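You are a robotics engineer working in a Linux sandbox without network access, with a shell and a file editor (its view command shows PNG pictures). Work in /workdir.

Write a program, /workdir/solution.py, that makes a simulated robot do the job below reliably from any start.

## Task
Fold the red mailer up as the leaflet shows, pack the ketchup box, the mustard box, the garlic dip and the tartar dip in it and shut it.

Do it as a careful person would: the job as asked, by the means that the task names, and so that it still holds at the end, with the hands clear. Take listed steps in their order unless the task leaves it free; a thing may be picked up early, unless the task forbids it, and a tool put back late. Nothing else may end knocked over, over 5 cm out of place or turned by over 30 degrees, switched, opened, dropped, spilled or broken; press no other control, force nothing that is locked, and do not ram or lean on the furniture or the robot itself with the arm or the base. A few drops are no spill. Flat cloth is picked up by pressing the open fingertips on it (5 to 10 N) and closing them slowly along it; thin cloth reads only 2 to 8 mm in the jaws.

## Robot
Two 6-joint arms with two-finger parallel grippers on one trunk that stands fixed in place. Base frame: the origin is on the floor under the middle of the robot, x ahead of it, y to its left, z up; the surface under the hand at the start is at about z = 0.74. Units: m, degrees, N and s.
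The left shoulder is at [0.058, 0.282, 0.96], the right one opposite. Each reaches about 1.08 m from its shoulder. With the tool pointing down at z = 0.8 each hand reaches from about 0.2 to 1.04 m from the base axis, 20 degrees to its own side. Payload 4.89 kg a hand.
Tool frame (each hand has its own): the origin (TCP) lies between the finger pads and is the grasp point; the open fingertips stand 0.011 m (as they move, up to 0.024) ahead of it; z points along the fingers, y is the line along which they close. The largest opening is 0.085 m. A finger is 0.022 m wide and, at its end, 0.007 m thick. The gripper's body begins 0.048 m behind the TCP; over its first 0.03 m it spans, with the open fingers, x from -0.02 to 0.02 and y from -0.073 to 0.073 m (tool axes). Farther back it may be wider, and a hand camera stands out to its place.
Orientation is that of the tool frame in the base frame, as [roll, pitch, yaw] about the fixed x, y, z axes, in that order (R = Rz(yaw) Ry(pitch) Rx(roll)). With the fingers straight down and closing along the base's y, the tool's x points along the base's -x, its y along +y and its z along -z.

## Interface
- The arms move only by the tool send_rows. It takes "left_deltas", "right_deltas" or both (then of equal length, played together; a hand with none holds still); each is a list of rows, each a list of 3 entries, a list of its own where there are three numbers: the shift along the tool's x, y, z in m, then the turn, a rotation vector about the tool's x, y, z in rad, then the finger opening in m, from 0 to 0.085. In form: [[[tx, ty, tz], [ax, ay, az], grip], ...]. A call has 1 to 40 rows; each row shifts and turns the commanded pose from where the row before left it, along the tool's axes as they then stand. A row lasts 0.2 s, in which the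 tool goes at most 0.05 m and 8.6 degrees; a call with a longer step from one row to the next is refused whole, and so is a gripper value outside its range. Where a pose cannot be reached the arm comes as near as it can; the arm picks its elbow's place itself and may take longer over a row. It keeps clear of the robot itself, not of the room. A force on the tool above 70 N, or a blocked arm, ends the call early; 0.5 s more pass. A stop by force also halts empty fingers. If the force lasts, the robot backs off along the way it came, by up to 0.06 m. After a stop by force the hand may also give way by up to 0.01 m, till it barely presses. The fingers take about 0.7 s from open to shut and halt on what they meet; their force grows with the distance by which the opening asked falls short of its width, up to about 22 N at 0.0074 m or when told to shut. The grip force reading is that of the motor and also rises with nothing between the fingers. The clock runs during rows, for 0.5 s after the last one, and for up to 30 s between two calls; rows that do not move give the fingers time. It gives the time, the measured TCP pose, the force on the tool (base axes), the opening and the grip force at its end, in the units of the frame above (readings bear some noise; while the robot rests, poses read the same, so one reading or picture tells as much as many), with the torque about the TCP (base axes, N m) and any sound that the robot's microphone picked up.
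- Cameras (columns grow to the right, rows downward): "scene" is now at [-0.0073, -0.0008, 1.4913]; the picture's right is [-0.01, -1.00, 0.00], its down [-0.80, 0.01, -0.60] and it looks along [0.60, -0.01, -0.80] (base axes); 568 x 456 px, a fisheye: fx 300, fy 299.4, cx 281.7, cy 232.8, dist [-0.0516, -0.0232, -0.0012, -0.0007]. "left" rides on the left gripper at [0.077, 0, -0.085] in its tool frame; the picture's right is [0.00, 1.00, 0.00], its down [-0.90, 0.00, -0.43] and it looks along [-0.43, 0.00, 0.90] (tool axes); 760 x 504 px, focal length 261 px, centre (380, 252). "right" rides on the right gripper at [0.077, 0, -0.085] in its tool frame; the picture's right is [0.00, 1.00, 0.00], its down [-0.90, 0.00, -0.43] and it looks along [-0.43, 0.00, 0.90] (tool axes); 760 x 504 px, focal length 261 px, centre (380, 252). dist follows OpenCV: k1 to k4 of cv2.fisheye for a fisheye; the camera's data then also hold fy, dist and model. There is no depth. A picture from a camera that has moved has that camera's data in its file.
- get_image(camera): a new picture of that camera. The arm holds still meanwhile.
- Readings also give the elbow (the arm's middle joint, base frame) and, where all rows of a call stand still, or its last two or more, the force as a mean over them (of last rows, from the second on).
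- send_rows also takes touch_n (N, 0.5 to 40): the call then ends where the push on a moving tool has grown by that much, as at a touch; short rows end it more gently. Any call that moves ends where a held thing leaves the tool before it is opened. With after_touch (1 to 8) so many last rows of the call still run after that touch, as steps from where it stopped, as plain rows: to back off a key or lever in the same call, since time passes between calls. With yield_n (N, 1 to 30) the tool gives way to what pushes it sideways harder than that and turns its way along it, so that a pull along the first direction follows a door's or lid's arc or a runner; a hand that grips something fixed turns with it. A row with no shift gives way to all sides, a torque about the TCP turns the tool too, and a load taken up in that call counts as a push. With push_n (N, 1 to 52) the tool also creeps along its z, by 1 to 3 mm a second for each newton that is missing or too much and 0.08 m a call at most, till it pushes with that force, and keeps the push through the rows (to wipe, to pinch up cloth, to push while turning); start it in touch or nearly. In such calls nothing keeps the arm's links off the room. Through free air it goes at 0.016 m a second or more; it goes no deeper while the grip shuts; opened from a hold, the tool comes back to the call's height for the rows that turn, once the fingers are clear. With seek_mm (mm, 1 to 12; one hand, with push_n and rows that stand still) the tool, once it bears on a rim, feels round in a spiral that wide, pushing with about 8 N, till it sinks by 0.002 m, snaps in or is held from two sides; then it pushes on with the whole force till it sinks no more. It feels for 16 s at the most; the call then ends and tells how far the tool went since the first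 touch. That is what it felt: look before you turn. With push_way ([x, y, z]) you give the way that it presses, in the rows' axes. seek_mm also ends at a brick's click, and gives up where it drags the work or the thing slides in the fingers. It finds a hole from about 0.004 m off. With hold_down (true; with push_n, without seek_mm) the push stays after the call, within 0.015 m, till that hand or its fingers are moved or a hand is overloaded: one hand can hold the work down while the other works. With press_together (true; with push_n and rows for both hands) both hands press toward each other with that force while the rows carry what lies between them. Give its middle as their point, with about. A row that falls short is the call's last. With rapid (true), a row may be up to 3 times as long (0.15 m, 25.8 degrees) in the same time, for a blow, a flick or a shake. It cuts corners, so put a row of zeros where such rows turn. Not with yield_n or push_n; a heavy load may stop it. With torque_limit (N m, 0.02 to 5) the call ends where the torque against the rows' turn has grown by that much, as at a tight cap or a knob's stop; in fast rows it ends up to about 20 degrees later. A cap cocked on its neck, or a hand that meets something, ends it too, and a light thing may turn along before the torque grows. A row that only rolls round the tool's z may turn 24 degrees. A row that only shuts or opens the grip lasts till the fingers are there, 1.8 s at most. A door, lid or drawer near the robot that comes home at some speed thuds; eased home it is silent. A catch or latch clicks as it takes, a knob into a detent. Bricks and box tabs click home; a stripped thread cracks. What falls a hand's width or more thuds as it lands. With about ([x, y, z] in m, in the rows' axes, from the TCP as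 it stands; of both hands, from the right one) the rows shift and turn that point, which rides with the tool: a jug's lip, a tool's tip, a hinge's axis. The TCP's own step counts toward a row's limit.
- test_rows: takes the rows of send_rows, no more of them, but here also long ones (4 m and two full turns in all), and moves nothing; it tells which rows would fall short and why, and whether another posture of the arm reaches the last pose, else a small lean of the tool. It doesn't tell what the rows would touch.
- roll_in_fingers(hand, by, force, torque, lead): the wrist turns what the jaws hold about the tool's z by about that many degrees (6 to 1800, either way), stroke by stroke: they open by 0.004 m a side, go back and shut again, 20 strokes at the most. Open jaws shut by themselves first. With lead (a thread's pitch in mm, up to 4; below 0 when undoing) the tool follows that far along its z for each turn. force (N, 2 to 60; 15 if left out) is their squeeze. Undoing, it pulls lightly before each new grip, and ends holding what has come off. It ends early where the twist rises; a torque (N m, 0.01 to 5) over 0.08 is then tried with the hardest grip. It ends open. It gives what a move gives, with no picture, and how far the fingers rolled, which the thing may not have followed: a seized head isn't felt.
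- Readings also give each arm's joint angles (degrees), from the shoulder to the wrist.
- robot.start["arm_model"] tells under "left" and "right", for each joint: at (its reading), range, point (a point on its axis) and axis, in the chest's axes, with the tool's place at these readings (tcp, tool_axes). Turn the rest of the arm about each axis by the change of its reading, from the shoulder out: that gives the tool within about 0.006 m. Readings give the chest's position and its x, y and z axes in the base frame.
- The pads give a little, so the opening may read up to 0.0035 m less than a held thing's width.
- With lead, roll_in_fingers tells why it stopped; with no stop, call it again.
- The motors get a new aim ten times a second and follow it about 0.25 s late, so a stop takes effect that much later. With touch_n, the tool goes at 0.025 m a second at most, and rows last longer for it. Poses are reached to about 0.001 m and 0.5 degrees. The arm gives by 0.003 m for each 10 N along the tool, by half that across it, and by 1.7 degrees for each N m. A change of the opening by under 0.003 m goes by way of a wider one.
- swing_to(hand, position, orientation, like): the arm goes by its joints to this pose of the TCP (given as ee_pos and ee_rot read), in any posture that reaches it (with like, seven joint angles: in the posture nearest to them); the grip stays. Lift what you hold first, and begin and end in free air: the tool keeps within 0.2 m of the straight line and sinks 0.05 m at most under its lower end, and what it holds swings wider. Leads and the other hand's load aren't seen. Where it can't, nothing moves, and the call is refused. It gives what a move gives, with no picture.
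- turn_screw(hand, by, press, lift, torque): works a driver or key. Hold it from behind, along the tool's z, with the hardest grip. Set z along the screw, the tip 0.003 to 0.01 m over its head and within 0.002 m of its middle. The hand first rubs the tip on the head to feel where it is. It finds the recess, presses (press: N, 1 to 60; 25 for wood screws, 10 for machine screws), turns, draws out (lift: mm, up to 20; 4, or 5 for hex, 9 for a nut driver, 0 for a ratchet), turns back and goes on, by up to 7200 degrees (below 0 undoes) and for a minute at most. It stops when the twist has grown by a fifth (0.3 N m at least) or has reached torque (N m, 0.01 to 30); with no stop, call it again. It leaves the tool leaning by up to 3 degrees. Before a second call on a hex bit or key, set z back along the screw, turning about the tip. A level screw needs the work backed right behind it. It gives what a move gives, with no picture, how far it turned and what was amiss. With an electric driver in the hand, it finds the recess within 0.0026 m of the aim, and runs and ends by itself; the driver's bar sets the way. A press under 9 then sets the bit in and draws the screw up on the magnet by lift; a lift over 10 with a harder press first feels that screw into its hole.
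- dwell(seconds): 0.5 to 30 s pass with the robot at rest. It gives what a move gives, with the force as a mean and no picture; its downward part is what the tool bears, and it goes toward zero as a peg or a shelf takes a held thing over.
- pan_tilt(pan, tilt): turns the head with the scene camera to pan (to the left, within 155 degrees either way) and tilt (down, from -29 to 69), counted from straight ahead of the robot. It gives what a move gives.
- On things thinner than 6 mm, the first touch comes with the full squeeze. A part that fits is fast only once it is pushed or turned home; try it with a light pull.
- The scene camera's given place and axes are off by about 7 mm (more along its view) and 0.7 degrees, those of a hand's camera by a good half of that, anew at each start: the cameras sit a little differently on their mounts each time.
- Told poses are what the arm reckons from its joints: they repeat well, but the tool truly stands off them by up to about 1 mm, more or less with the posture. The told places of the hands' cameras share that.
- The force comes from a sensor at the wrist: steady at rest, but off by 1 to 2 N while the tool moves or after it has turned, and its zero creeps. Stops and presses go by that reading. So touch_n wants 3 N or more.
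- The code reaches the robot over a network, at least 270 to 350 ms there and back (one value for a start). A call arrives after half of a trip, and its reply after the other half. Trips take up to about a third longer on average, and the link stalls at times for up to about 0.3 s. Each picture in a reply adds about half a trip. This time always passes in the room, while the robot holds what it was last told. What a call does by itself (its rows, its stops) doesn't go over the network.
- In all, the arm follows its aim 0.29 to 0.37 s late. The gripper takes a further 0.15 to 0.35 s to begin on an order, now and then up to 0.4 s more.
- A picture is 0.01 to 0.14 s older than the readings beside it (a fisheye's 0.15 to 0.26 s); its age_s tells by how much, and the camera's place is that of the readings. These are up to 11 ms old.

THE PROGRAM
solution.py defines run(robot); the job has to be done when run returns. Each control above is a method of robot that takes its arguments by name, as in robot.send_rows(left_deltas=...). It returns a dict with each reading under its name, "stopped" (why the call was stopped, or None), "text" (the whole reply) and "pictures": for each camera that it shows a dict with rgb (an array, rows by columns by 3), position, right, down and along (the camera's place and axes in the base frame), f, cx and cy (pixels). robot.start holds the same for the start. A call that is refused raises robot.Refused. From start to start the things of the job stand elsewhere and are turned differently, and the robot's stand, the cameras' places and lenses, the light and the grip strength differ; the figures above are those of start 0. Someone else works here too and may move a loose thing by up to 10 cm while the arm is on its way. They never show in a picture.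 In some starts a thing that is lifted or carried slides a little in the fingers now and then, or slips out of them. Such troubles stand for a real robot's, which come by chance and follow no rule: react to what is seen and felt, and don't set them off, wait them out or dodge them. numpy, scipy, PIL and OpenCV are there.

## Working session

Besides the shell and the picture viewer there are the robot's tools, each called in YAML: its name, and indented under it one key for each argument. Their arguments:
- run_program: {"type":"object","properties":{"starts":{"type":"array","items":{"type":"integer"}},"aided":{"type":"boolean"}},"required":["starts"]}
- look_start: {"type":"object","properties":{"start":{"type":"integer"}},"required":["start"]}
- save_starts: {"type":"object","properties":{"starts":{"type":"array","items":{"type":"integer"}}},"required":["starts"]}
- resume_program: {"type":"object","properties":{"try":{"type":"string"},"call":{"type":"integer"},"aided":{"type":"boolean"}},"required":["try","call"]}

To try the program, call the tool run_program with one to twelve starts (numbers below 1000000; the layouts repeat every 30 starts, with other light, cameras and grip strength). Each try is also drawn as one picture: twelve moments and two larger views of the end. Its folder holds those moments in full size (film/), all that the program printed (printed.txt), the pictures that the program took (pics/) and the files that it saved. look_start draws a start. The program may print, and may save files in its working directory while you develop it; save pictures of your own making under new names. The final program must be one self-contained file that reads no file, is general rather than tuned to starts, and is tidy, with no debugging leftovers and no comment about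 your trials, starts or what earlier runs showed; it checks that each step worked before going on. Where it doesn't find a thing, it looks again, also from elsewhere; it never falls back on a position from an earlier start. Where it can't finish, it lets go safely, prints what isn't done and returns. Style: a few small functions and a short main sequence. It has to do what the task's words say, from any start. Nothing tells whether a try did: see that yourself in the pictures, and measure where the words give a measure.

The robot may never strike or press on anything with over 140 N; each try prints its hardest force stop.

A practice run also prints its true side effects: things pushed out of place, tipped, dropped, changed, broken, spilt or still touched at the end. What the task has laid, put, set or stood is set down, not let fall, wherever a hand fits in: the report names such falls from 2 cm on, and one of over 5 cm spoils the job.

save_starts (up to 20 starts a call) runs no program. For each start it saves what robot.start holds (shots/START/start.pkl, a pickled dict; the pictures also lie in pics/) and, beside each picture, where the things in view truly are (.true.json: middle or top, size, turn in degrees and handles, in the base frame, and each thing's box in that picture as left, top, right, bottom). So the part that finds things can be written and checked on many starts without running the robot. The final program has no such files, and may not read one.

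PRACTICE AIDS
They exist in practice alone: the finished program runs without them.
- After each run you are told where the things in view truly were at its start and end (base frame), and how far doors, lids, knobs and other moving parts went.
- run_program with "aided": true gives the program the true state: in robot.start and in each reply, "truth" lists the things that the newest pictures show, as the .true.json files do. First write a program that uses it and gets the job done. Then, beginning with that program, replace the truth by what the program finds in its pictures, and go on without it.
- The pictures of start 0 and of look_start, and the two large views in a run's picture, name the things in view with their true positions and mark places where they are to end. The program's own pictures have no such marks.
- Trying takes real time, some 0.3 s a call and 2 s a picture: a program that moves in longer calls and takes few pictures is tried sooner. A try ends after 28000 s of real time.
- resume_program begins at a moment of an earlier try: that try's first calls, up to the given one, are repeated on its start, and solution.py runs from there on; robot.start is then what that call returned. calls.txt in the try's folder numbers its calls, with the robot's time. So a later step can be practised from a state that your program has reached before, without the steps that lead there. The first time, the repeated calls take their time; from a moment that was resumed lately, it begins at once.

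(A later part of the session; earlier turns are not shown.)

```bash
cd /workdir && cat src/a_model.py src/b_see.py
```

```text
"""Folds the red mailer, packs the four sauces in it and shuts it.

Lengths are in mm and angles in degrees. Hand poses are given in the mailer's frame: its origin is on
the table under the middle of the mailer's floor, U points to the lid, V to the left and UP upward.
"""
import re
from contextlib import suppress
from dataclasses import dataclass, replace

import cv2
import numpy as np
from scipy.ndimage import map_coordinates
from scipy.spatial.transform import Rotation

U, V, UP = np.eye(3)
TABLE = 740.0
HANDS = ('left', 'right')
OUT = {'left': V, 'right': -V}
OTHER = {'left': 'right', 'right': 'left'}


class Failed(Exception):
    """A step did not come out as it should."""


# ---------------------------------------------------------------- geometry

def sin(a):
    return np.sin(np.radians(a))


def cos(a):
    return np.cos(np.radians(a))


def wrap(a, period=360):
    return (a + period / 2) % period - period / 2


def unit(v):
    return np.asarray(v, float) / np.linalg.norm(v, axis=-1, keepdims=True)


def turn(axis, a):
    return cv2.Rodrigues(unit(axis) * np.radians(a))[0]


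def axes(z, x):
    """Tool axes with the fingers along z and the camera on the side x."""
    z = unit(z)
    x = unit(x - z * (x @ z))
    return np.column_stack([x, np.cross(z, x), z])


def leaning(toward, a, camera):
    """Tool axes with the fingers down and the wrist leaning by a toward a level direction."""
    return turn(np.cross(UP, toward), a) @ axes(-UP, camera)


# ---------------------------------------------------------------- shapes of the things

class Shape:
    """Flat convex panels joined by creases. A state holds x, y, the top's z, yaw and each crease's angle."""

    def __init__(self, panels, thickness, colour, ground=None, stride=8):
        self.panels, self.half = panels, thickness / 2
        self.colour, self.ground, self.stride = colour, ground, stride

    def place(self, state):
        """Each panel's corners in the base frame, and the step from there to either of its faces."""
        frames = {None: (turn(UP, state['yaw']), np.array([state['x'], state['y'], state['z'] - self.half]))}
        placed = []
        for name, (parent, hinge, outline) in self.panels.items():
            R, t = frames[parent]
            if parent:
                fold = turn(np.cross(hinge, UP), state[name])
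                R, t = R @ fold, t + R @ (hinge - fold @ hinge)
            frames[name] = R, t
            placed.append((np.array(outline) @ R[:, :2].T + t, R[:, 2] * self.half))
        return placed

    def rim(self, state, gap=6):
        """Points along all the panels' edges, with each one's direction and step to the faces."""
        parts = []
        for (corners, step), (_, _, outline) in zip(self.place(state), self.panels.values()):
            lengths = np.linalg.norm(np.roll(outline, -1, 0) - outline, axis=1)
            marks = np.r_[0, np.cumsum(lengths)]
            share, edge = np.modf(np.interp(np.arange(gap / 2, marks[-1], gap), marks, np.arange(len(marks))))
            along = (np.roll(corners, -1, 0) - corners)[edge.astype(int)]
            parts.append((corners[edge.astype(int)] + along * share[:, None], unit(along), step + 0 * along))
        return [np.vstack(p) for p in zip(*parts)]


def mailer_panels():
    """Each panel of the flat blank: the panel it hangs on, where its crease lies, and its outline."""
    def mirrored(*half):
        return list(half) + [(u, -v) for u, v in reversed(half)]

    panels = {'floor': (None, None, mirrored((-66.5, 108.3), (66.5, 108.3))),
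              'front': ('floor', U * -66.5, mirrored((-136, 105), (-66.5, 105))),
              'back': ('floor', U * 66.5, mirrored((66.5, 105), (135.3, 105))),
              'lid': ('back', U * 135.3, mirrored((135.3, 97), (264.9, 97))),
              'flap': ('lid', U * 264.9, mirrored((264.9, 92), (306, 92), (321.5, 86), (327.3, 70)))}
    ear = [(69.5, 105), (69.5, 167), (118, 167), (131, 143), (133.5, 105)]
    for h in HANDS:
        for name, parent, hinge, outline in (
                ('front ear', 'front', 105, [(-u, v) for u, v in ear]),
                ('back ear', 'back', 105, ear),
                ('wing', 'lid', 97, [(258, 97), (237, 156.5), (192, 156.5), (166, 140), (147, 120), (138, 97)]),
                ('outer', 'floor', 108.3, [(-68, 108.3), (-68, 177.3), (68, 177.3), (68, 108.3)]),
                ('top', f'{h} outer', 177.3, [(-66, 177.3), (-64, 184), (64, 184), (66, 177.3)]),
                ('inner', f'{h} top', 184, [(-64, 184), (-62, 251.5), (62, 251.5), (64, 184)])):
            panels[f'{h} {name}'] = (parent, OUT[h] * hinge, [(u, v * OUT[h][1]) for u, v in outline])
    return panels


MAILER = Shape(mailer_panels(), 3, 'red', ground='wood', stride=16)
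CREASES = list(MAILER.panels)[1:]


# ---------------------------------------------------------------- seeing

# Bounds of log(red / green) and log(green / blue), counted from those of the table top.
COLOURS = {'wood': [(-0.12, -0.14), (0.2, 0.3)], 'red': [(0.28, -0.6), (9, 0.3)],
           'yellow': [(-0.3, 0.35), (0.4, 9)], 'green': [(-9, -0.05), (-0.4, 9)],
           'blue': [(-9, -9), (-0.3, -0.55)]}


class View:
    """A picture with its camera. mounts holds how far each camera sits off its told place."""

    def __init__(self, name, picture, mounts):
        self.name, self.camera, self.mounts = name, picture, mounts
        self.centre = np.array(picture['position']) * 1000
        self.axes = np.column_stack([picture[k] for k in ('right', 'down', 'along')])
        rgb = cv2.GaussianBlur(np.float32(picture['rgb']), (0, 0), 0.8) + 6
        chroma = np.log(rgb[..., :2] / rgb[..., 1:])
        woody = (abs(chroma - (0.2, 0.38)) < 0.2).all(-1) & (rgb[..., 1] > 60)
        chroma -= np.median(chroma[woody], 0) if woody.mean() > 0.02 else (0.2, 0.3)
        red, green, blue = cv2.split(rgb)
        chroma[(red > 255) & (green > np.maximum(215, blue + 18)) & (blue > 120)] = 0  # overexposed wood
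        self.colour = {k: np.minimum(chroma - low, high - chroma).min(-1) for k, (low, high) in COLOURS.items()}
        self.votes = {k: np.float32(c > 0) - (self.colour['wood'] > 0) for k, c in self.colour.items()}

    def project(self, points, state=None):
        mount = np.array([(state or {}).get((self.name, i), self.mounts.get((self.name, i), 0.0)) for i in range(6)])
        seen = ((points - self.centre) @ self.axes - mount[:3]) @ cv2.Rodrigues(np.radians(mount[3:]))[0]
        c = self.camera
        flat = seen[..., :2] / np.maximum(seen[..., 2:], 10)
        if 'dist' in c:
            r = np.linalg.norm(flat, axis=-1, keepdims=True) + 1e-9
            flat *= np.arctan(r) * np.polyval([*c['dist'][::-1], 1], np.arctan(r) ** 2) / r
        return flat * (c['f'], c.get('fy', c['f'])) + (c['cx'], c['cy'])

    def silhouette(self, shape, state):
        mask = np.zeros(self.colour['red'].shape, np.uint8)
        for corners, step in shape.place(state):
            pixels = self.project(np.vstack([corners + step, corners - step]), state)
            cv2.fillConvexPoly(mask, cv2.convexHull(np.int32(pixels.round())), 1)
        return mask

    def contour(self, shape, state):
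        """The rim's points that lie on the silhouette: their numbers, faces, pixels and outward normals."""
        points, along, step = shape.rim(state)
        pixels = self.project(points, state)
        normal = unit((self.project(points + along, state) - pixels + 1e-9)[:, ::-1] * (1, -1))
        index = np.tile(np.arange(len(points)), 2)
        normal = np.vstack([normal, -normal])
        face = np.sign(((self.project(points + step, state) - pixels)[index] * normal).sum(1))[:, None]
        pixels = self.project(points[index] + face * step[index], state)
        beyond = pixels[:, None] + normal[:, None] * np.array([[1.5], [3], [5]])
        clear = (sample(self.silhouette(shape, state), beyond, 1) == 0).all(1)
        return index[clear], face[clear], pixels[clear], normal[clear]

    def edge_offsets(self, shape, pixels, normal, reach):
        """How far along its normal each point is from the nearest edge of the shape's colour."""
        s = np.arange(-reach, reach + 3.1, 0.5)
        line = pixels[:, None] + normal[:, None] * s[:, None]
        inside = sample(self.colour[shape.colour], line, np.nan)
        before, after = inside[:, :-6], inside[:, 1:-5]
        edge = (before > 0) & (after <= 0)
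        if shape.ground:
            edge &= sample(self.colour[shape.ground], line[:, 6:], -1) > 0
        offsets = np.where(edge, s[:-6] + 0.5 * before / np.maximum(before - after, 1e-9), np.inf)
        return offsets[np.arange(len(offsets)), abs(offsets).argmin(1)]


def sample(image, pixels, outside):
    return map_coordinates(image, [pixels[..., 1], pixels[..., 0]], order=1, cval=outside)


def fit(shape, views, state, slack, reaches=(14, 10, 7, 5, 3, 3)):
    """Moves the values named in slack, the more readily the more slack they have, till the outline lies on the edges seen."""
    keys, sigma = list(slack), np.array(list(slack.values()), float)
    start = np.array([state.get(k, 0.0) for k in keys])
    change = np.zeros(len(keys))

    def moved(by):
        return {**state, **dict(zip(keys, start + sigma * by))}

    def outward(trial, contours):
        points, _, step = shape.rim(trial)
        return np.concatenate([(view.project(points[i] + face * step[i], trial) * normal).sum(1)
                               for view, (i, face, _, normal) in zip(views, contours)])

    for reach in reaches:
        contours = [view.contour(shape, moved(change)) for view in views]
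        offsets = np.concatenate([v.edge_offsets(shape, *c[2:], reach) for v, c in zip(views, contours)])
        found = np.isfinite(offsets)
        now = outward(moved(change), contours)
        slopes = np.array([outward(moved(change + d), contours) - now for d in np.eye(len(keys)) / 100])[:, found] * 100
        update = np.zeros(len(keys))
        for _ in range(4):
            weighted = slopes / (1 + ((offsets[found] - update @ slopes) / (reach / 4)) ** 2)
            update = np.linalg.solve(weighted @ slopes.T + np.eye(len(keys)), weighted @ offsets[found] - change)
        change += update
    return moved(change)


def agreement(shape, views, state, reach=2.5):
    """The share of the outline in plain sight that has an edge right on it."""
    hits = in_sight = 0
    for view in views:
        _, _, pixels, normal = view.contour(shape, state)
        hit = np.isfinite(view.edge_offsets(shape, pixels, normal, reach))
        plain = np.maximum(view.colour[shape.colour], view.colour[shape.ground]) if shape.ground else 1 + 0 * view.colour['red']
        hits += hit.sum()
        in_sight += (hit | (np.minimum(*[sample(plain, pixels + d * normal, -1) for d in (-3, 3)]) > 0)).sum()
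    return hits / (in_sight + 5)


def overlap(shape, views, state):
    """Pixels of the shape's colour within its silhouette, less those of bare table."""
    return sum(cv2.sumElems(view.votes[shape.colour] * view.silhouette(shape, state))[0] for view in views)


def search(shape, views, state, span, yaws):
    """The best of the turns, each at the place within span where the most of the shape shows its colour."""
    home = {**state, 'x': 0, 'y': 0, 'yaw': 0}
    points = np.vstack([0.88 * corners + 0.12 * corners.mean(0) + step for corners, step in shape.place(home)])
    steps = np.arange(-span, span + 1, shape.stride)
    spots = np.array([(state['x'] + a, state['y'] + b, 0) for a in steps for b in steps])
    votes = [cv2.GaussianBlur(view.votes[shape.colour], (0, 0), 2) for view in views]
    best = []
    for yaw in yaws:
        placed = spots[:, None] + points @ turn(UP, yaw).T
        x, y, _ = spots[sum(sample(v, view.project(placed), 0).sum(1) for view, v in zip(views, votes)).argmax()]
        best.append({**state, 'x': x, 'y': y, 'yaw': wrap(yaw)})
    return max(best, key=lambda trial: overlap(shape, views, trial))
```

```bash
cd /workdir && cat src/d_fold.py src/e_pack.py
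```

```text
# ---------------------------------------------------------------- folding the walls

def hold(rig, h, tip, force=36):
    """Pins the card at that pose with shut fingers; the arm is a spring of about 3 N a mm."""
    rig.move({h: [tip + UP * 100, tip + UP * 14]})
    confirm(rig, OTHER[h])
    wanted = rig.force(h)[2] + force
    rig.move({h: tip + UP * (-force / 3)}, speed=25)
    rig.move({h: rig.at(h) + UP * np.clip((rig.force(h)[2] - wanted) / 3, -5, 5)}, speed=25)


def let_go(rig, *hands):
    rig.move({h: rig.at(h) + UP * max(30, 115 - rig.at(h).p[2]) for h in hands})


def on_face(point, normal, R):
    """Shut fingers whose side lies against a panel at that point."""
    return Tip(point + normal * (1.5 + abs(normal @ R[:, :2]) @ (11, 4.4)), R)


def raised(out, a):
    return out * cos(a) + UP * sin(a)


def skim(rig, h, tip, inward):
    """Sets the fingertips beside the card, just clear of the table, whose height they first feel on the card."""
    rig.move({h: tip + inward + UP * 8}, speed=40)
    sag = rig.at(h).p[2] - rig.measured(h).p[2]
    rig.move({h: tip + inward}, speed=25)
    rise = rig.measured(h).p[2] - tip.p[2] + sag - 2
    rig.move({h: [tip + inward + UP * 7, tip + UP * 7, tip + UP * rise]}, speed=30)
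    return rise


def lift_edge(rig, h, hinge, out, length, camera, bite, to=90):
    """Presses a fingertip on the cut edge of a flat panel and takes it up by friction."""
    R = leaning(out, -1, camera)

    def at(r, z):
        return Tip(hinge + out * (r + 11) + UP * (z + 0.2), R)

    rig.move({h: [at(length + 7, 100), at(length - 15, 14)]})
    z = skim(rig, h, at(length + 6, 0), out * -26)
    idle, r = rig.force(h), length - bite / 3.2
    for _ in range(4):
        rig.move({h: at(r, z)}, speed=15)
        lacking = bite - (rig.force(h) - idle) @ out
        if lacking < 1.5 or r < length - 9:
            break
        r -= lacking / 2.8
    angles = np.r_[2, 5:30:5, 30:to + 1:10]
    radii = r - np.interp(angles, (10, 30, 60), (0, 1.2, 2))
    rig.move({h: [at(r * cos(a) + 1.5 * sin(a), 1.5 + r * sin(a) - 1.5 * cos(a)) for a, r in zip(angles, radii)]}, speed=50)
    rig.move({h: [at(10, length + 20), at(70, length + 20)]})


def overfold(rig, h, hinge, out, R, start, to):
    """Pushes a wall far past upright, so that it springs back to about upright."""
    def at(a):
        return on_face(hinge + UP * 1.5 + raised(out, a) * 55, raised(out, a - 90), R)

    rig.move({h: [at(a) for a in np.linspace(start, 130, 11)]}, speed=100)
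    rig.move({h: [at(a) for a in np.linspace(140, to, 4)]}, speed=50)
    rig.move({h: [at(a) for a in np.linspace(to - 10, 65, 8)]}, speed=100)


def lift_flap(rig):
    """Bends the tuck flap up, which lets a finger under the lid."""
    hold(rig, 'right', Tip(U * 160 + UP * 6.5, leaning(unit((-2, -1, 0)), 35, -V)), 26)
    lift_edge(rig, 'left', U * 264.9, U, 62.5, -U, bite=13, to=100)
    let_go(rig, *HANDS)


def fold_back(rig):
    """Hooks the lid up under its flap, then pushes the back wall over from behind."""
    def hook(a):
        r = np.interp(a, (3.5, 8, 12, 18, 25, 90), (227, 222, 216, 212, 210, 206))
        return Tip((77.5, 80, -8.5) + raised(U, a) * r, leaning(V, 50, -U))

    hold(rig, 'right', Tip(np.array([-30, -10, 6.5]), leaning(unit((-2, -1, 0)), 35, -V)), 24)
    if rig.mailer['back'] < 20:
        rig.move({'left': [hook(3.5) + (-60, 130, 130), hook(3.5) + (0, 35, 30)]})
        rig.move({'left': [hook(3.5) + V * 35] + [hook(a) for a in (3.5, 8, 12, 18, *range(25, 111, 5))]}, speed=100)
        rig.move({'left': [hook(110) + (0, 30, 30), hook(110) + (100, 130, 30)]})
    R = leaning(U, 5, V)
    rig.move({'left': [Tip(np.array(p), R) for p in ((310, 230, 100), (318, 50, 25))]})
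    overfold(rig, 'left', U * 66.5 + V * 50, U, leaning(U, 40, V), 25, 168)
    rig.move({'left': [Tip(np.array(p), R) for p in ((250, 50, 100), (230, 230, 200))], 'right': rig.at('right') + (0, 0, 40)})


def hold_for_front(rig, v):
    hold(rig, 'left', Tip(np.array([20, v, 4.2]), leaning(V, 35, -U)), 40)


def lift_front(rig):
    hold_for_front(rig, -42)
    lift_edge(rig, 'right', U * -66.5 - V * 80, -U, 69, -U, bite=13)
    let_go(rig, *HANDS)


def fold_front(rig):
    hold_for_front(rig, -5)
    rig.move({'right': [Tip(np.array([-150, -85, z]), DOWN) for z in (110, 35)]})
    overfold(rig, 'right', U * -66.5 - V * 85, -U, leaning(-U, 10, -U), 40, 170)
    let_go(rig, *HANDS)


def hold_floor(rig, h):
    hold(rig, h, Tip(OUT[h] * 50 + UP * 4.9, leaning(OUT[h], 10, OUT[h])))


def fold_ears(rig, h):
    """Sweeps the two ears on a hand's side far in, so that they spring back to about square."""
    out = OUT[h]

    def at(end, a):
        R = turn(np.cross(end, UP), 15) @ leaning(out, np.interp(a, (50, 110), (50, 25)), -U)
        return on_face(end * 66.5 + out * 105 + UP * 15 + (out * cos(a) - end * sin(a)) * 43, end * cos(a) + out * sin(a), R)

    hold_floor(rig, OTHER[h])
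    for name, end in (('front', -U), ('back', U)):
        if rig.mailer[f'{h} {name} ear'] < 65:
            first = Tip(end * 130 + out * 148 + UP * 15, at(end, 0).R)
            rig.move({h: [first + (out * 45 + UP * 80 - end * 130), first + (out * 45 + UP * 40), first + out * 30, first]
                      + [at(end, a) for a in range(0, 91, 15)]}, speed=150)
            rig.move({h: [at(end, a) for a in range(105, 166, 15)]}, speed=100)
            rig.move({h: [at(end, a) for a in (145, 125, 100, 75)] + [at(end, 75) + (out * 30 + UP * 70)]})
    let_go(rig, *HANDS)


def lift_inner(rig, h):
    hold_floor(rig, OTHER[h])
    lift_edge(rig, h, OUT[h] * 184, OUT[h], 67, OUT[h], bite=10)
    let_go(rig, *HANDS)


def raise_outer(rig, h):
    """Grips the inner wall upright and carries the outer wall up by it."""
    out = OUT[h]

    def at(v, z, w):
        return Tip(out * v + UP * z, DOWN, w)

    hold_floor(rig, OTHER[h])
    rig.move({h: [at(212, 90, 70), at(212, 24, 70), at(190, 40, 60), at(184, 48, 20), at(184, 48, 0)]}, speed=150)
    rig.move({h: [at(108.3, 42, 0) + raised(out, a) * 75.7 for a in range(10, 81, 10)]}, speed=70)
    rig.grip([h], 20)
    rig.move({h: [at(160, 135, 65), at(200, 150, 65)]}, speed=80)
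    let_go(rig, OTHER[h])


def steady_end_walls(rig, h):
    """Presses a side's two ears down between the jaws, which draws the front and back walls upright."""
    def at(z, w):
        return Tip(OUT[h] * 109 + UP * z, axes(-UP, OUT[h]), w)

    rig.move({h: [at(130, 85), at(82, 85)]})
    confirm(rig, OTHER[h])
    rig.move({h: [at(75, 85), at(74, 75), at(70, 55), at(65, 40), at(61, 32), at(58, 32)]}, speed=10)


def on_wall(h, u):
    """Shut fingertips across the top of a rolled side wall."""
    return Tip(U * u + OUT[h] * 112.5 + UP * 72, leaning(U, 6, -OUT[h]))


def seat_side(rig, h):
    hold(rig, h, on_wall(h, 0), 28)
    let_go(rig, h)


def roll_side(rig, h):
    """Creases the inner wall over the ears, forks both walls upright and presses the tabs into their slots."""
    out, other = OUT[h], OTHER[h]

    def thumb(v, z):
        return Tip(out * v + UP * z + raised(out, -25) * 5, leaning(out, 25, -U))

    def fork(v, z, lean, w):
        return Tip(out * v + UP * z - raised(out, -lean) * w / 2, leaning(out, lean, -U), w)

    def pinch(v, z, w):
        return Tip(U * 5 + out * v + UP * z, leaning(-U, 22, -U), w)

    if rig.mailer[f'{other} outer'] > 80:
        hold_floor(rig, other)
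    else:
        steady_end_walls(rig, other)
    rig.move({h: [thumb(*p) for p in ((260, 110), (230, 48), (180, 54), (150, 74), (125, 82), (108, 85))]}, speed=150)
    rig.move({h: [thumb(*p) for p in ((99, 85), (95, 82), (92, 77), (90.3, 71.5), (90, 66.5))]}, speed=25)
    rig.move({h: [thumb(92, 80), thumb(110, 100), thumb(200, 110)]}, speed=150)
    rig.move({h: [fork(*p, 45, 60) for p in ((250, 80), (230, 38), (190, 38), (160, 46), (130, 52), (111.5, 55))]}, speed=100)
    rig.move({h: [fork(111, 55, 20, 55), fork(110, 50, 0, 47), fork(110, 35, 0, 40)]}, speed=40, spin=30)
    rig.move({other: [rig.at(other) + UP * 120, rig.at(other) + (UP * 140 - out * 120)]}, speed=120)
    rig.move({h: [pinch(91, 33, 40), pinch(95, 25, 30), pinch(100, 20, 20), pinch(104, 20, 10)]}, speed=20, spin=20)
    rig.grip([h], 0)
    rig.grip([h], 6)
    clicks = rig.clicks
    for z in (8, 4, 1, *range(-2, -15, -2)):
        rig.move({h: pinch(104, z, 6)}, speed=20)
        if rig.clicks >= clicks + 2 or rig.force(h)[2] > 52:
            break
    rig.move({h: pinch(104, 13, 6)}, speed=30)
    w = 40 if rig.clicks > clicks else 85
    rig.grip([h], w)
    rig.move({h: pinch(104, 115, w)}, speed=80)


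# ---------------------------------------------------------------- packing

def sauce(colour, height, length, width=None):
    outline = ([(u * length / 2, v * width / 2) for u, v in ((-1, -1), (-1, 1), (1, 1), (1, -1))] if width else
               [(length / 2 * cos(a), length / 2 * sin(a)) for a in range(0, 360, 18)])
    return Shape({'body': (None, None, outline)}, height, colour, stride=6)


# Each sauce: its shape, its width in the jaws, and its place in the mailer.
SAUCES = {'ketchup box': (sauce('red', 20, 75, 50), 50, (2, -33)),
          'mustard box': (sauce('yellow', 21, 110, 28), 28, (4, 22)),
          'garlic dip': (sauce('green', 16, 52), 51.5, (34, 34)),
          'tartar dip': (sauce('blue', 16, 52), 51.5, (-25, 34))}
SAUCE_SLACK = {'x': 10, 'y': 10, 'z': 8, 'yaw': 8}
GRIP_DEPTH = 12.5


def blobs(view, shape):
    """Rough states of all the patches of a sauce's colour and size."""
    mask = np.uint8(sample(view.colour[shape.colour], view.project(GROUND + UP * 22), -1) > 0)
    area = cv2.contourArea(np.float32(shape.panels['body'][2]))
    for patch in cv2.findContours(cv2.dilate(mask, np.ones((2, 2))), cv2.RETR_EXTERNAL, cv2.CHAIN_APPROX_NONE)[0]:
        (x, y), (a, b), yaw = cv2.minAreaRect(np.float32(GROUND[patch[:, 0, 1], patch[:, 0, 0], :2]))
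        if 0.6 < a * b / area < 2.5:
            yield {'x': x, 'y': y, 'z': TABLE + 26, 'yaw': yaw + 90 * (b > a)}


def find_sauce(rig, shape):
    """Looks for a sauce in pairs of views: beside the mailer, above it, then farther off."""
    for u, v in ((0, -470), (0, -120), (-90, -330), (130, -400), (40, -640)):
        views = []
        for side in (70, -70):
            rig.move({'right': Tip(np.array([u, v + side, 280]), DOWN, 85)})
            views.append(rig.view('right'))
        found = [fit(shape, views, blob, SAUCE_SLACK, (8, 5, 3)) for view in views for blob in blobs(view, shape)]
        found = [s for s in found if agreement(shape, views, s) > 0.7 and 12 < s['z'] - TABLE < 55]
        if found:
            return max(found, key=lambda s: agreement(shape, views, s)), views
    raise Failed('it is not in sight')


def grasp_at(rig, item, w):
    """The grip across a sauce, with the wrist leaning toward the hand's camera."""
    frame, origin = rig.frame()
    camera = turn(UP, wrap(item['yaw'] - rig.mailer['yaw'], 180)) @ -U
    return Tip(frame.T @ ([item[k] for k in 'xyz'] - origin) - UP * GRIP_DEPTH, leaning(camera, item.get('lean', 0), camera), w)


def choose_grasp(rig, shape, item, view):
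    """The sauce with the turn and the lean of a grip within reach. A lean keeps the hand off the lid."""
    yaws = [item['yaw']]
    if len(shape.panels['body'][2]) > 4:
        yaws = sorted(rig.mailer['yaw'] + np.array([0, 30, -30, 60, -60, -85]), key=lambda yaw: clutter(view, shape, item, yaw))
    for trial in ({**item, 'yaw': yaw, 'lean': lean} for lean in (10, 2, -6) for yaw in yaws):
        grasp = grasp_at(rig, trial, 60)
        if rig.reaches('right', [grasp + UP * 200, grasp + (-10, 0, -5)]):
            return trial
    raise Failed('it is out of reach')


def lower(rig, tip):
    """Takes the right hand down to a pose, feeling its way, and gives how far above it the hand ended."""
    rig.move({'right': tip}, speed=25, touch=5)
    return rig.at('right').p[2] - tip.p[2]


def pick(rig, shape, width, item, views):
    grasp = grasp_at(rig, item, width + 15)
    rig.move({'right': [grasp + UP * 200, grasp + UP * (32 if abs(grasp.p[1]) > 150 else 85)]})
    close = rig.view('right')
    item = fit(shape, [*views, close], item, SAUCE_SLACK, (8, 5, 3))
    if agreement(shape, [close], item, 5) < 0.45:
        raise Failed('it has been moved')
    grasp = grasp_at(rig, item, width + 15)
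    rig.move({'right': grasp + UP * 24}, speed=60)
    short = lower(rig, grasp)
    if short > 7:
        raise Failed('something is in the way of the fingers')
    # A grip that reads too wide has caught the tray's rim as well, and is taken again higher up.
    for rise in (0, 3, 6, 8)[int(short > 0.1):]:
        rig.move({'right': grasp + UP * rise}, speed=25)
        rig.grip(['right'], width, squeeze=True)
        if rig.at('right').w < width + 1.5:
            return grasp.p - rig.at('right').p
        rig.grip(['right'], grasp.w)
    raise Failed('the jaws catch something else with it')


def clutter(view, shape, item, yaw):
    """How much of other sauces shows where the fingers would go down beside a dip."""
    spots = [(u, side * v, 0) for u in (-14, 0, 14) for v in (36, 46) for side in (1, -1)]
    pixels = view.project([item[k] for k in 'xyz'] + np.array(spots) @ turn(UP, yaw).T)
    return sum((sample(c, pixels, -1) > 0).sum() for k, c in view.colour.items() if k not in ('wood', shape.colour))


def slippage(rig, shape, offset):
    """Where the grip point of the held sauce now is from the fingertips."""
    frame, origin = rig.frame()
    held = rig.at('right')
    x, y, z = origin + frame @ (held.p + offset + UP * GRIP_DEPTH)
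    views = [rig.view('right')]
    item = fit(shape, views, {'x': x, 'y': y, 'z': z, 'yaw': rig.mailer['yaw']}, {'x': 8, 'y': 1, 'z': 4}, (24, 14, 7, 4))
    seen = (grasp_at(rig, item, 0).p - held.p) * (1, 0, 1)
    distinct = shape.colour != MAILER.colour and agreement(shape, views, item, 5) > 0.4
    return seen if distinct and np.linalg.norm(seen - offset) > 6 else offset


def set_down(rig, spot):
    """Lowers the held sauce till it stands and lets it go."""
    rig.move({'right': [spot + UP * 82, spot + UP * 30]}, speed=80)
    if lower(rig, spot + UP * -5) > 32:
        raise Failed('something is under it')
    rig.move({'right': rig.at('right') + UP * 1.5}, speed=40)
    rig.grip(['right'], spot.w + 7)
    rig.move({'right': [rig.at('right') + UP * z for z in (5, 20, 110)]}, speed=120)


def pack(rig, name):
    """Takes a sauce from wherever it lies to its place in the mailer."""
    shape, width, place = SAUCES[name]
    item, views = find_sauce(rig, shape)
    item = choose_grasp(rig, shape, item, views[0])
    offset = pick(rig, shape, width, item, views)
    home = rig.at('right')
    spot = Tip(np.array([*place, 23.5 - GRIP_DEPTH]), leaning(-U, item['lean'], -U), home.w, True)
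    offset = spot.R @ home.R.T @ offset
    try:
        beside = replace(spot, p=np.array([0, -190, 62])) if home.p[1] < -190 else home + UP * 48
        rig.move({'right': [home + UP * 48, beside, beside + UP * 40, spot + UP * 92]}, speed=120)
        confirm(rig, 'left')
        set_down(rig, spot + -slippage(rig, shape, offset))
    except Failed:
        if rig.holds('right'):
            rig.move({'right': [rig.at('right') + UP * 60, home + UP * 110]})
            set_down(rig, home)
        raise


def make_room(rig):
    """Pushes the two boxes together and aside, but not into the way of the lid's wing."""
    def at(v, z):
        return Tip(np.array([3, v, z]), leaning(-U, 10, -U))

    rig.move({'right': [at(56, 130), at(56, 35)]})
    lower(rig, at(56, 10))
    rig.move({'right': rig.at('right') + V * -56}, speed=40)
    rig.move({'right': [rig.at('right') + (0, 5, z) for z in (3, 110)]})


def is_packed(rig, name):
    """Whether the sauce shows on the mailer's floor: by its colour, or by its label if it is red itself."""
    views, colour = look(rig), SAUCES[name][0].colour
    frame, origin = rig.frame()
    floor = origin + np.array([(u, v, 23) for u in range(-54, 58, 2) for v in range(-92, 93, 2)]) @ frame.T
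    maps = [-view.colour[colour] if colour == MAILER.colour else view.colour[colour] for view in views]
    return max(np.mean(sample(m, view.project(floor), -1) > 0) for view, m in zip(views, maps)) > 0.012
```

```bash
cd /workdir && cat src/f_shut.py src/g_main.py dev/dbg.py dev/t1.py; cat rs.py; ls runs | tail -30
```

```text
# ---------------------------------------------------------------- shutting

def lid_hinge(mailer):
    return U * 66.5 + UP * 1.5 + raised(U, mailer['back']) * 68.8


def lid_gape(mailer):
    return 180 - mailer['back'] - mailer['lid']


def on_lid(rig, gape):
    point = lid_hinge(rig.mailer) + raised(-U, gape) * 112 + raised(-U, gape + 90) * 1.5
    return Tip(point + (11, 20, 0), leaning(V, 10, -U))


def leave_wing(rig, h):
    rig.grip([h], 14)
    clear = rig.at(h).back(40)
    rig.move({h: clear}, speed=60)
    rig.move({h: [clear + (OUT[h] * 50 + UP * 10), Tip(U * -30 + OUT[h] * 200 + UP * 200, DOWN)]})


def fold_wings(rig):
    """Both hands fold the wings and lead them into the box; the left one then presses the lid to keep them there."""
    m = rig.mailer

    def at(h, gape, fold, w, squeeze=False):
        along = raised(-U, gape)
        across = OUT[h] * cos(fold) + raised(-U, gape - 90) * sin(fold)
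        point = lid_hinge(m) + along * 88 + OUT[h] * 97 + across * 36
        return Tip(point, axes(-along * cos(25) - across * sin(25), across), w, squeeze)

    gape = lid_gape(m)
    tipped = min(gape, 80)
    first = {h: at(h, gape, m[f'{h} wing'], 60) for h in HANDS}
    rig.move({h: [Tip(OUT[h] * 230 + UP * 235, axes(-UP, OUT[h]), 60), first[h].back(80) + OUT[h] * 15, first[h].back(55)] for h in HANDS})
    confirm(rig, 'scene')
    rig.move({h: [first[h], replace(first[h], w=15), replace(first[h], w=3)] for h in HANDS}, speed=60)
    rig.grip(HANDS, 3, squeeze=True)
    rig.move({h: [at(h, gape + (tipped - gape) * t, 92 * t + m[f'{h} wing'] * (1 - t), 3, True) + UP * 3 * t
                  for t in np.linspace(0, 1, 10)] for h in HANDS}, spin=30)
    # As the lid comes down, the box slides away from the robot and squares up, which leaves the wrists room.
    m.update(x=610, yaw=-2)
    rig.move({h: at(h, 54, 92, 3, True) + UP * 6 for h in HANDS}, speed=40)
    rig.move({h: at(h, 50, 92, 3, True) + UP * 2 for h in HANDS}, speed=20)
    leave_wing(rig, 'left')
    rig.move({'left': [on_lid(rig, 52) + UP * 60, on_lid(rig, 58)]})
    rig.move({'left': on_lid(rig, 52)}, speed=30)
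    leave_wing(rig, 'right')
    rig.move({'left': [on_lid(rig, a) for a in np.linspace(48, 18, 9)]}, speed=40)
    rig.move({'left': [on_lid(rig, a) for a in np.linspace(24, 54, 6)] + [on_lid(rig, 54) + UP * 30]}, speed=50)


def on_flap(rig, gape, fold):
    return lid_hinge(rig.mailer) + raised(-U, gape) * 129.6 + raised(-U, gape - fold) * 30


def lift_lid(rig):
    """Hooks a finger under the flap and lifts the lid till the flap can swing past the front wall."""
    def hook(gape):
        return Tip(on_flap(rig, gape, rig.mailer['flap']) + (0, 75, -8), leaning(V, 65, -U))

    first = hook(lid_gape(rig.mailer) - 8)
    rig.move({'left': [first + (0, 60, 60), first + V * 50]})
    rig.move({'left': [first, hook(30), hook(42), hook(42) + V * 60, hook(42) + (0, 60, 50)]}, speed=60)


def tuck_flap(rig):
    """One hand pins a side wall while the other pushes the flap in behind the front wall."""
    def at(gape, fold):
        return on_face(on_flap(rig, gape, fold) + (3, -25, 0), raised(-U, gape - fold + 90), leaning(-U, 22, V))

    if lid_gape(rig.mailer) < 29:
        lift_lid(rig)
        look(rig, {'lid': 56, 'flap': 42})
    gape, fold = lid_gape(rig.mailer), rig.mailer['flap']
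    hold(rig, 'right', on_wall('right', 36), 30)
    rig.move({'left': [at(gape + 3, fold) + UP * 50, at(gape + 6, fold)]})
    rig.move({'left': [at(gape + (35 - gape) * t, fold + (110 - fold) * t) for t in np.linspace(0, 1, 7)]}, speed=40)
    rig.move({'left': [at(28, 110), at(23, 108), at(16, 97)]}, speed=40)
    rig.move({'left': [rig.at('left') + (-20, 0, z) for z in (5, 65)]})
    rig.move({'right': [rig.at('right') + UP * 30, rig.at('right') + (-30, -40, 110)]})


def press_lid(rig):
    rig.move({'left': on_lid(rig, 32)})
    confirm(rig, 'right')
    rig.move({'left': [on_lid(rig, a) for a in (20, 10, 4, -1)]}, speed=30)
    rig.move({'left': on_lid(rig, 30)}, speed=50)


# ---------------------------------------------------------------- the job

TRIES = 4


def recover(rig):
    """Opens whatever the fingers hold and takes both hands straight out."""
    for h in HANDS:
        w = rig.tcp(h).w
        with suppress(Failed):
            rig.grip([h], w + 12 if 1.5 < w < 70 else w)
        if rig.at(h).p[2] < 190:
            with suppress(Failed):
                rig.move({h: rig.at(h).back(50)}, speed=80)
            with suppress(Failed):
                let_go(rig, h)


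def persist(rig, action, *args, worked=None):
    """Repeats an action till a look shows that it worked or, with no such check, till it runs through."""
    for _ in range(TRIES):
        trouble = None
        try:
            action(rig, *args)
        except Failed as failure:
            trouble = failure
            recover(rig)
        if worked() if worked else not trouble:
            return
    raise Failed(f"{' '.join([action.__name__, *args])}: {trouble or 'it does not stay'}")


def fold(rig, action, *args, usual, least):
    """A folding step: the angles at which it usually leaves the creases, and the least that will do."""
    def worked():
        look(rig, usual)
        return all(rig.mailer[k] >= a for k, a in least.items())

    persist(rig, action, *args, worked=worked)


def both(name, angle):
    return {f'{h} {name}': angle for h in HANDS}


def fold_box(rig):
    persist(rig, lay_out)
    fold(rig, lift_flap, usual={'flap': 48}, least={'flap': 33})
    fold(rig, fold_back, usual={'back': 79, 'lid': -18, 'flap': 38, **both('back ear', -27)}, least={'back': 70})
    fold(rig, lift_front, usual={'front': 42}, least={'front': 28})
    fold(rig, fold_front, usual={'front': 85, **both('front ear', -35)}, least={'front': 75})
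    for h, front, back in (('left', 83, 73), ('right', 78, 62)):
        ears = [f'{h} front ear', f'{h} back ear']
        fold(rig, fold_ears, h, usual={**dict.fromkeys(ears, 84), 'front': front, 'back': back}, least=dict.fromkeys(ears, 65))
    for h in HANDS:
        outer, top, inner = f'{h} outer', f'{h} top', f'{h} inner'
        fold(rig, lift_inner, h, usual={inner: 38}, least={inner: 25})
        fold(rig, raise_outer, h, usual={outer: 39, inner: 34}, least={outer: 27})
        fold(rig, roll_side, h, usual={outer: 90, top: 81, inner: 99, 'front': 85, 'back': 84}, least={outer: 83})
    for h in HANDS:
        fold(rig, seat_side, h, usual={f'{h} outer': 90, f'{h} top': 87, f'{h} inner': 93}, least={f'{h} outer': 83})


def pack_sauces(rig):
    for name in SAUCES:
        persist(rig, pack, name, worked=lambda: is_packed(rig, name))
        if name == 'mustard box':
            persist(rig, make_room)


def shut_box(rig):
    fold(rig, fold_wings, usual={'lid': 56, 'back': 86, **both('wing', 88)}, least={'lid': 35, **both('wing', 75)})
    fold(rig, tuck_flap, usual={'lid': 78, 'flap': 92}, least={'lid': 66, 'flap': 75})
    fold(rig, press_lid, usual={'lid': 95, 'flap': 85}, least={'lid': 90, 'flap': 70})


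def run(robot):
    rig = Rig(robot)
    to_do = {'folding the mailer up': fold_box, 'packing the sauces': pack_sauces, 'shutting the mailer': shut_box}
    try:
        for name, stage in list(to_do.items()):
            stage(rig)
            del to_do[name]
        print('The mailer is folded, packed and shut.')
    except Failed as failure:
        recover(rig)
        print(f"Not done: {', '.join(to_do)} ({failure}).")


# ================= dev only
import builtins,time as _time
def LOG(*a):
    with open('log.txt','a') as f: builtins.print(*a,file=f)
_T={}; _N=[0]; _told={}; _t0=_time.time()
_NAMES={'front':'front wall','back':'back wall','lid':'lid','flap':'tuck flap'}
for _h in HANDS: _NAMES.update({f'{_h} front ear':f'{_h} front ear',f'{_h} back ear':f'{_h} back ear',f'{_h} wing':f'{_h} lid wing',f'{_h} outer':f'{_h} outer wall',f'{_h} top':f'{_h} wall top',f'{_h} inner':f'{_h} inner wall'})
def _ab(k): return ''.join(x[0] for x in _NAMES.get(k,k).split()).upper()
def _r(v,n=0): return str(np.round(v,n).tolist() if n else np.round(v).astype(int).tolist()).replace(' ','')
class _Spy:
    def __init__(s,r): s.r=r; s.start=r.start; s.Refused=r.Refused; s.note(r.start)
    def note(s,o):
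        for t in o.get('truth',[]): _T[t['name'].replace('red mailer ','')]=t
    def __getattr__(s,k):
        def f(**kw):
            o=getattr(s.r,k)(**kw); _N[0]+=1; s.note(o); return o
        return f
def _diff(rig):
    out=[]
    for k,t in _T.items():
        if 'now' in t: k=_ab(k); v=round(t['now'])
        elif k=='red mailer' or 'box' in k or 'dip' in k:
            v=[round(c*1000) for c in t['centre']]+[round(t['yaw'])+90*(k=='red mailer'),round(t['tilt'])]; k='M' if k=='red mailer' else k[:3]
        else: continue
        if np.abs(np.array(v)-_told.get(k,0)).max()>1.5: out.append(f'{k}={_r(v)}'); _told[k]=v
    return ' '.join(sorted(out))
_send=Rig.send
def _send2(s,poses,**o):
    import sys
    f=sys._getframe(2); tag=f.f_code.co_name
    try: return _send(s,poses,**o)
    finally:
        t=f"#{_N[0]} {s.reply['time_s']:.0f}s {tag}"
        for h in HANDS:
            m=s.measured(h)
            if h in poses[0]: t+=f" |{h[0]}{_r(m.p)}{'z%.1f'%m.p[2] if m.p[2]<7 else ''} w{m.w:.0f} F{_r(s.force(h))}"
            elif np.linalg.norm(s.force(h))>7: t+=f" ({h[0]}{_r(s.force(h))})"
        extra=[l for l in s.reply['text'].split('\n') if l and not l.startswith(('time_s','left_','right_','chest','head','left joints','right joints','stops so far'))]
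        LOG(t,*['TOUCH' if 'as was asked' in e else '!!'+e.split('; the comm')[0].split('(the read')[0].replace('approached as far as the arm can','')[:150] for e in extra],_diff(s))
Rig.send=_send2
def _err(st):
    if 'red mailer' not in _T: return ''
    m=_T['red mailer']; e=_r([st['x']-m['centre'][0]*1e3,st['y']-m['centre'][1]*1e3,wrap(st['yaw']-m['yaw']-90)],1)
    return 'err'+e+' '+' '.join(f"{_ab(k)}{st[k]-_T[n]['now']:+.0f}" for k,n in _NAMES.items() if n in _T and abs(st[k]-_T[n]['now'])>2.5)
def _spy(name,after):
    f=globals()[name]
    def g(rig,*a,**k):
        try: r=f(rig,*a,**k)
        except Failed as e: LOG(f'** #{_N[0]}',name,'FAILED',e); raise
        after(rig,r,*a); return r
    g.__name__=name; globals()[name]=g
def _state(rig): return _r([rig.mailer[k] for k in('x','y','yaw')],1)+' '+' '.join(f'{_ab(k)}{rig.mailer[k]:.0f}' for k in CREASES if rig.mailer[k])
def _save(rig):
    with open('states.txt','a') as f: builtins.print(repr((_N[0],{k:float(v) for k,v in rig.mailer.items()},{k:float(v) for k,v in rig.mounts.items()},_T)),file=f)
def _looked(rig,views,*a): LOG(f'@@ #{_N[0]} real{_time.time()-_t0:.0f}',_state(rig),'ag%.2f'%agreement(MAILER,views,rig.mailer),_err(rig.mailer)); _save(rig)
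_spy('look',_looked); _spy('survey',_looked)
_spy('calibrate',lambda rig,r:(LOG('@@ cal',_err(rig.mailer),_r(list(rig.mounts.values()),1)),_save(rig)))
def _conf(rig,v,*a):
    st=fit(MAILER,[v],rig.mailer,POSE_SLACK,(14,7,4)); LOG('   confirm ag%.2f'%agreement(MAILER,[v],st),_r([st[k]-rig.mailer[k] for k in POSE_SLACK],1))
_spy('confirm',_conf)
_init=Rig.__init__
Rig.__init__=lambda s,robot:_init(s,_Spy(robot))
def _item(rig,r,shape):
    it=r[0]; t=[_T.get(k) for k,v in SAUCES.items() if v[0] is shape][0]
    LOG('   found',_r([it[k] for k in('x','y','z','yaw')]),'ag%.2f'%agreement(shape,r[1],it),t and 'err'+_r([it['x']-t['centre'][0]*1e3,it['y']-t['centre'][1]*1e3,it['z']-t['foot_top_z'][1]*1e3,wrap(it['yaw']-t['yaw'],180)],1))
_spy('find_sauce',_item)
_spy('slippage',lambda rig,r,sh,o:LOG('   slippage',_r(o,1),'->',_r(r,1)))
_read=read_mailer
def read_mailer(views,state,expected):
    import pickle
    pics=[(v.name,{**v.camera,'rgb':cv2.imencode('.png',np.asarray(v.camera['rgb']))[1]}) for v in views]
    with open(f'look{_N[0]:03d}.pkl','wb') as f: pickle.dump((pics,dict(views[0].mounts),dict(state),dict(expected),dict(_T)),f)
    return _read(views,state,expected)
_spy('pack',lambda *a:None)
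_spy('is_packed',lambda rig,r,n:LOG('packed',r,n))
for _n in 'lay_out lift_flap fold_back lift_front fold_front fold_ears lift_inner raise_outer roll_side make_room fold_wings tuck_flap press_lid'.split(): _spy(_n,lambda *a:None)
TRIES=3
"""rs.py <run dir> <call> '<code>' : writes dev/r.py, which resumes with the state of that look"""
import sys,subprocess
n,m,mo,T=[s for s in map(eval,open(f'runs/{sys.argv[1]}/states.txt')) if s[0]==int(sys.argv[2])][-1]
open('dev/r.py','w').write(f'''
TRIES=2
def run(robot):
    rig=Rig(robot); _N[0]={n}; rig.mailer={m!r}; rig.mounts.update({mo!r})
    try:
        {sys.argv[3]}
        print('done')
    except Failed as e: print('failed',e)
def TUCK(rig):
    G=globals(); f=G['fold']; G['fold']=lambda rig,a,*x,**k: None if a.__name__=='fold_wings' else f(rig,a,*x,**k); shut_box(rig)
''')
subprocess.run(['./mk.sh','dev/dbg.py','dev/r.py'])
064_start8
065_start8
066_start8
067_start8
068_start8
069_start8
070_start0
070_start1
070_start13
070_start14
070_start2
070_start27
070_start29
070_start3
071_start13
072_start13
073_start13
074_start13
075_start13
076_start13
077_start34
077_start36
077_start37
077_start39
077_start41
077_start42
077_start45
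077_start47
077_start48
077_start49
```

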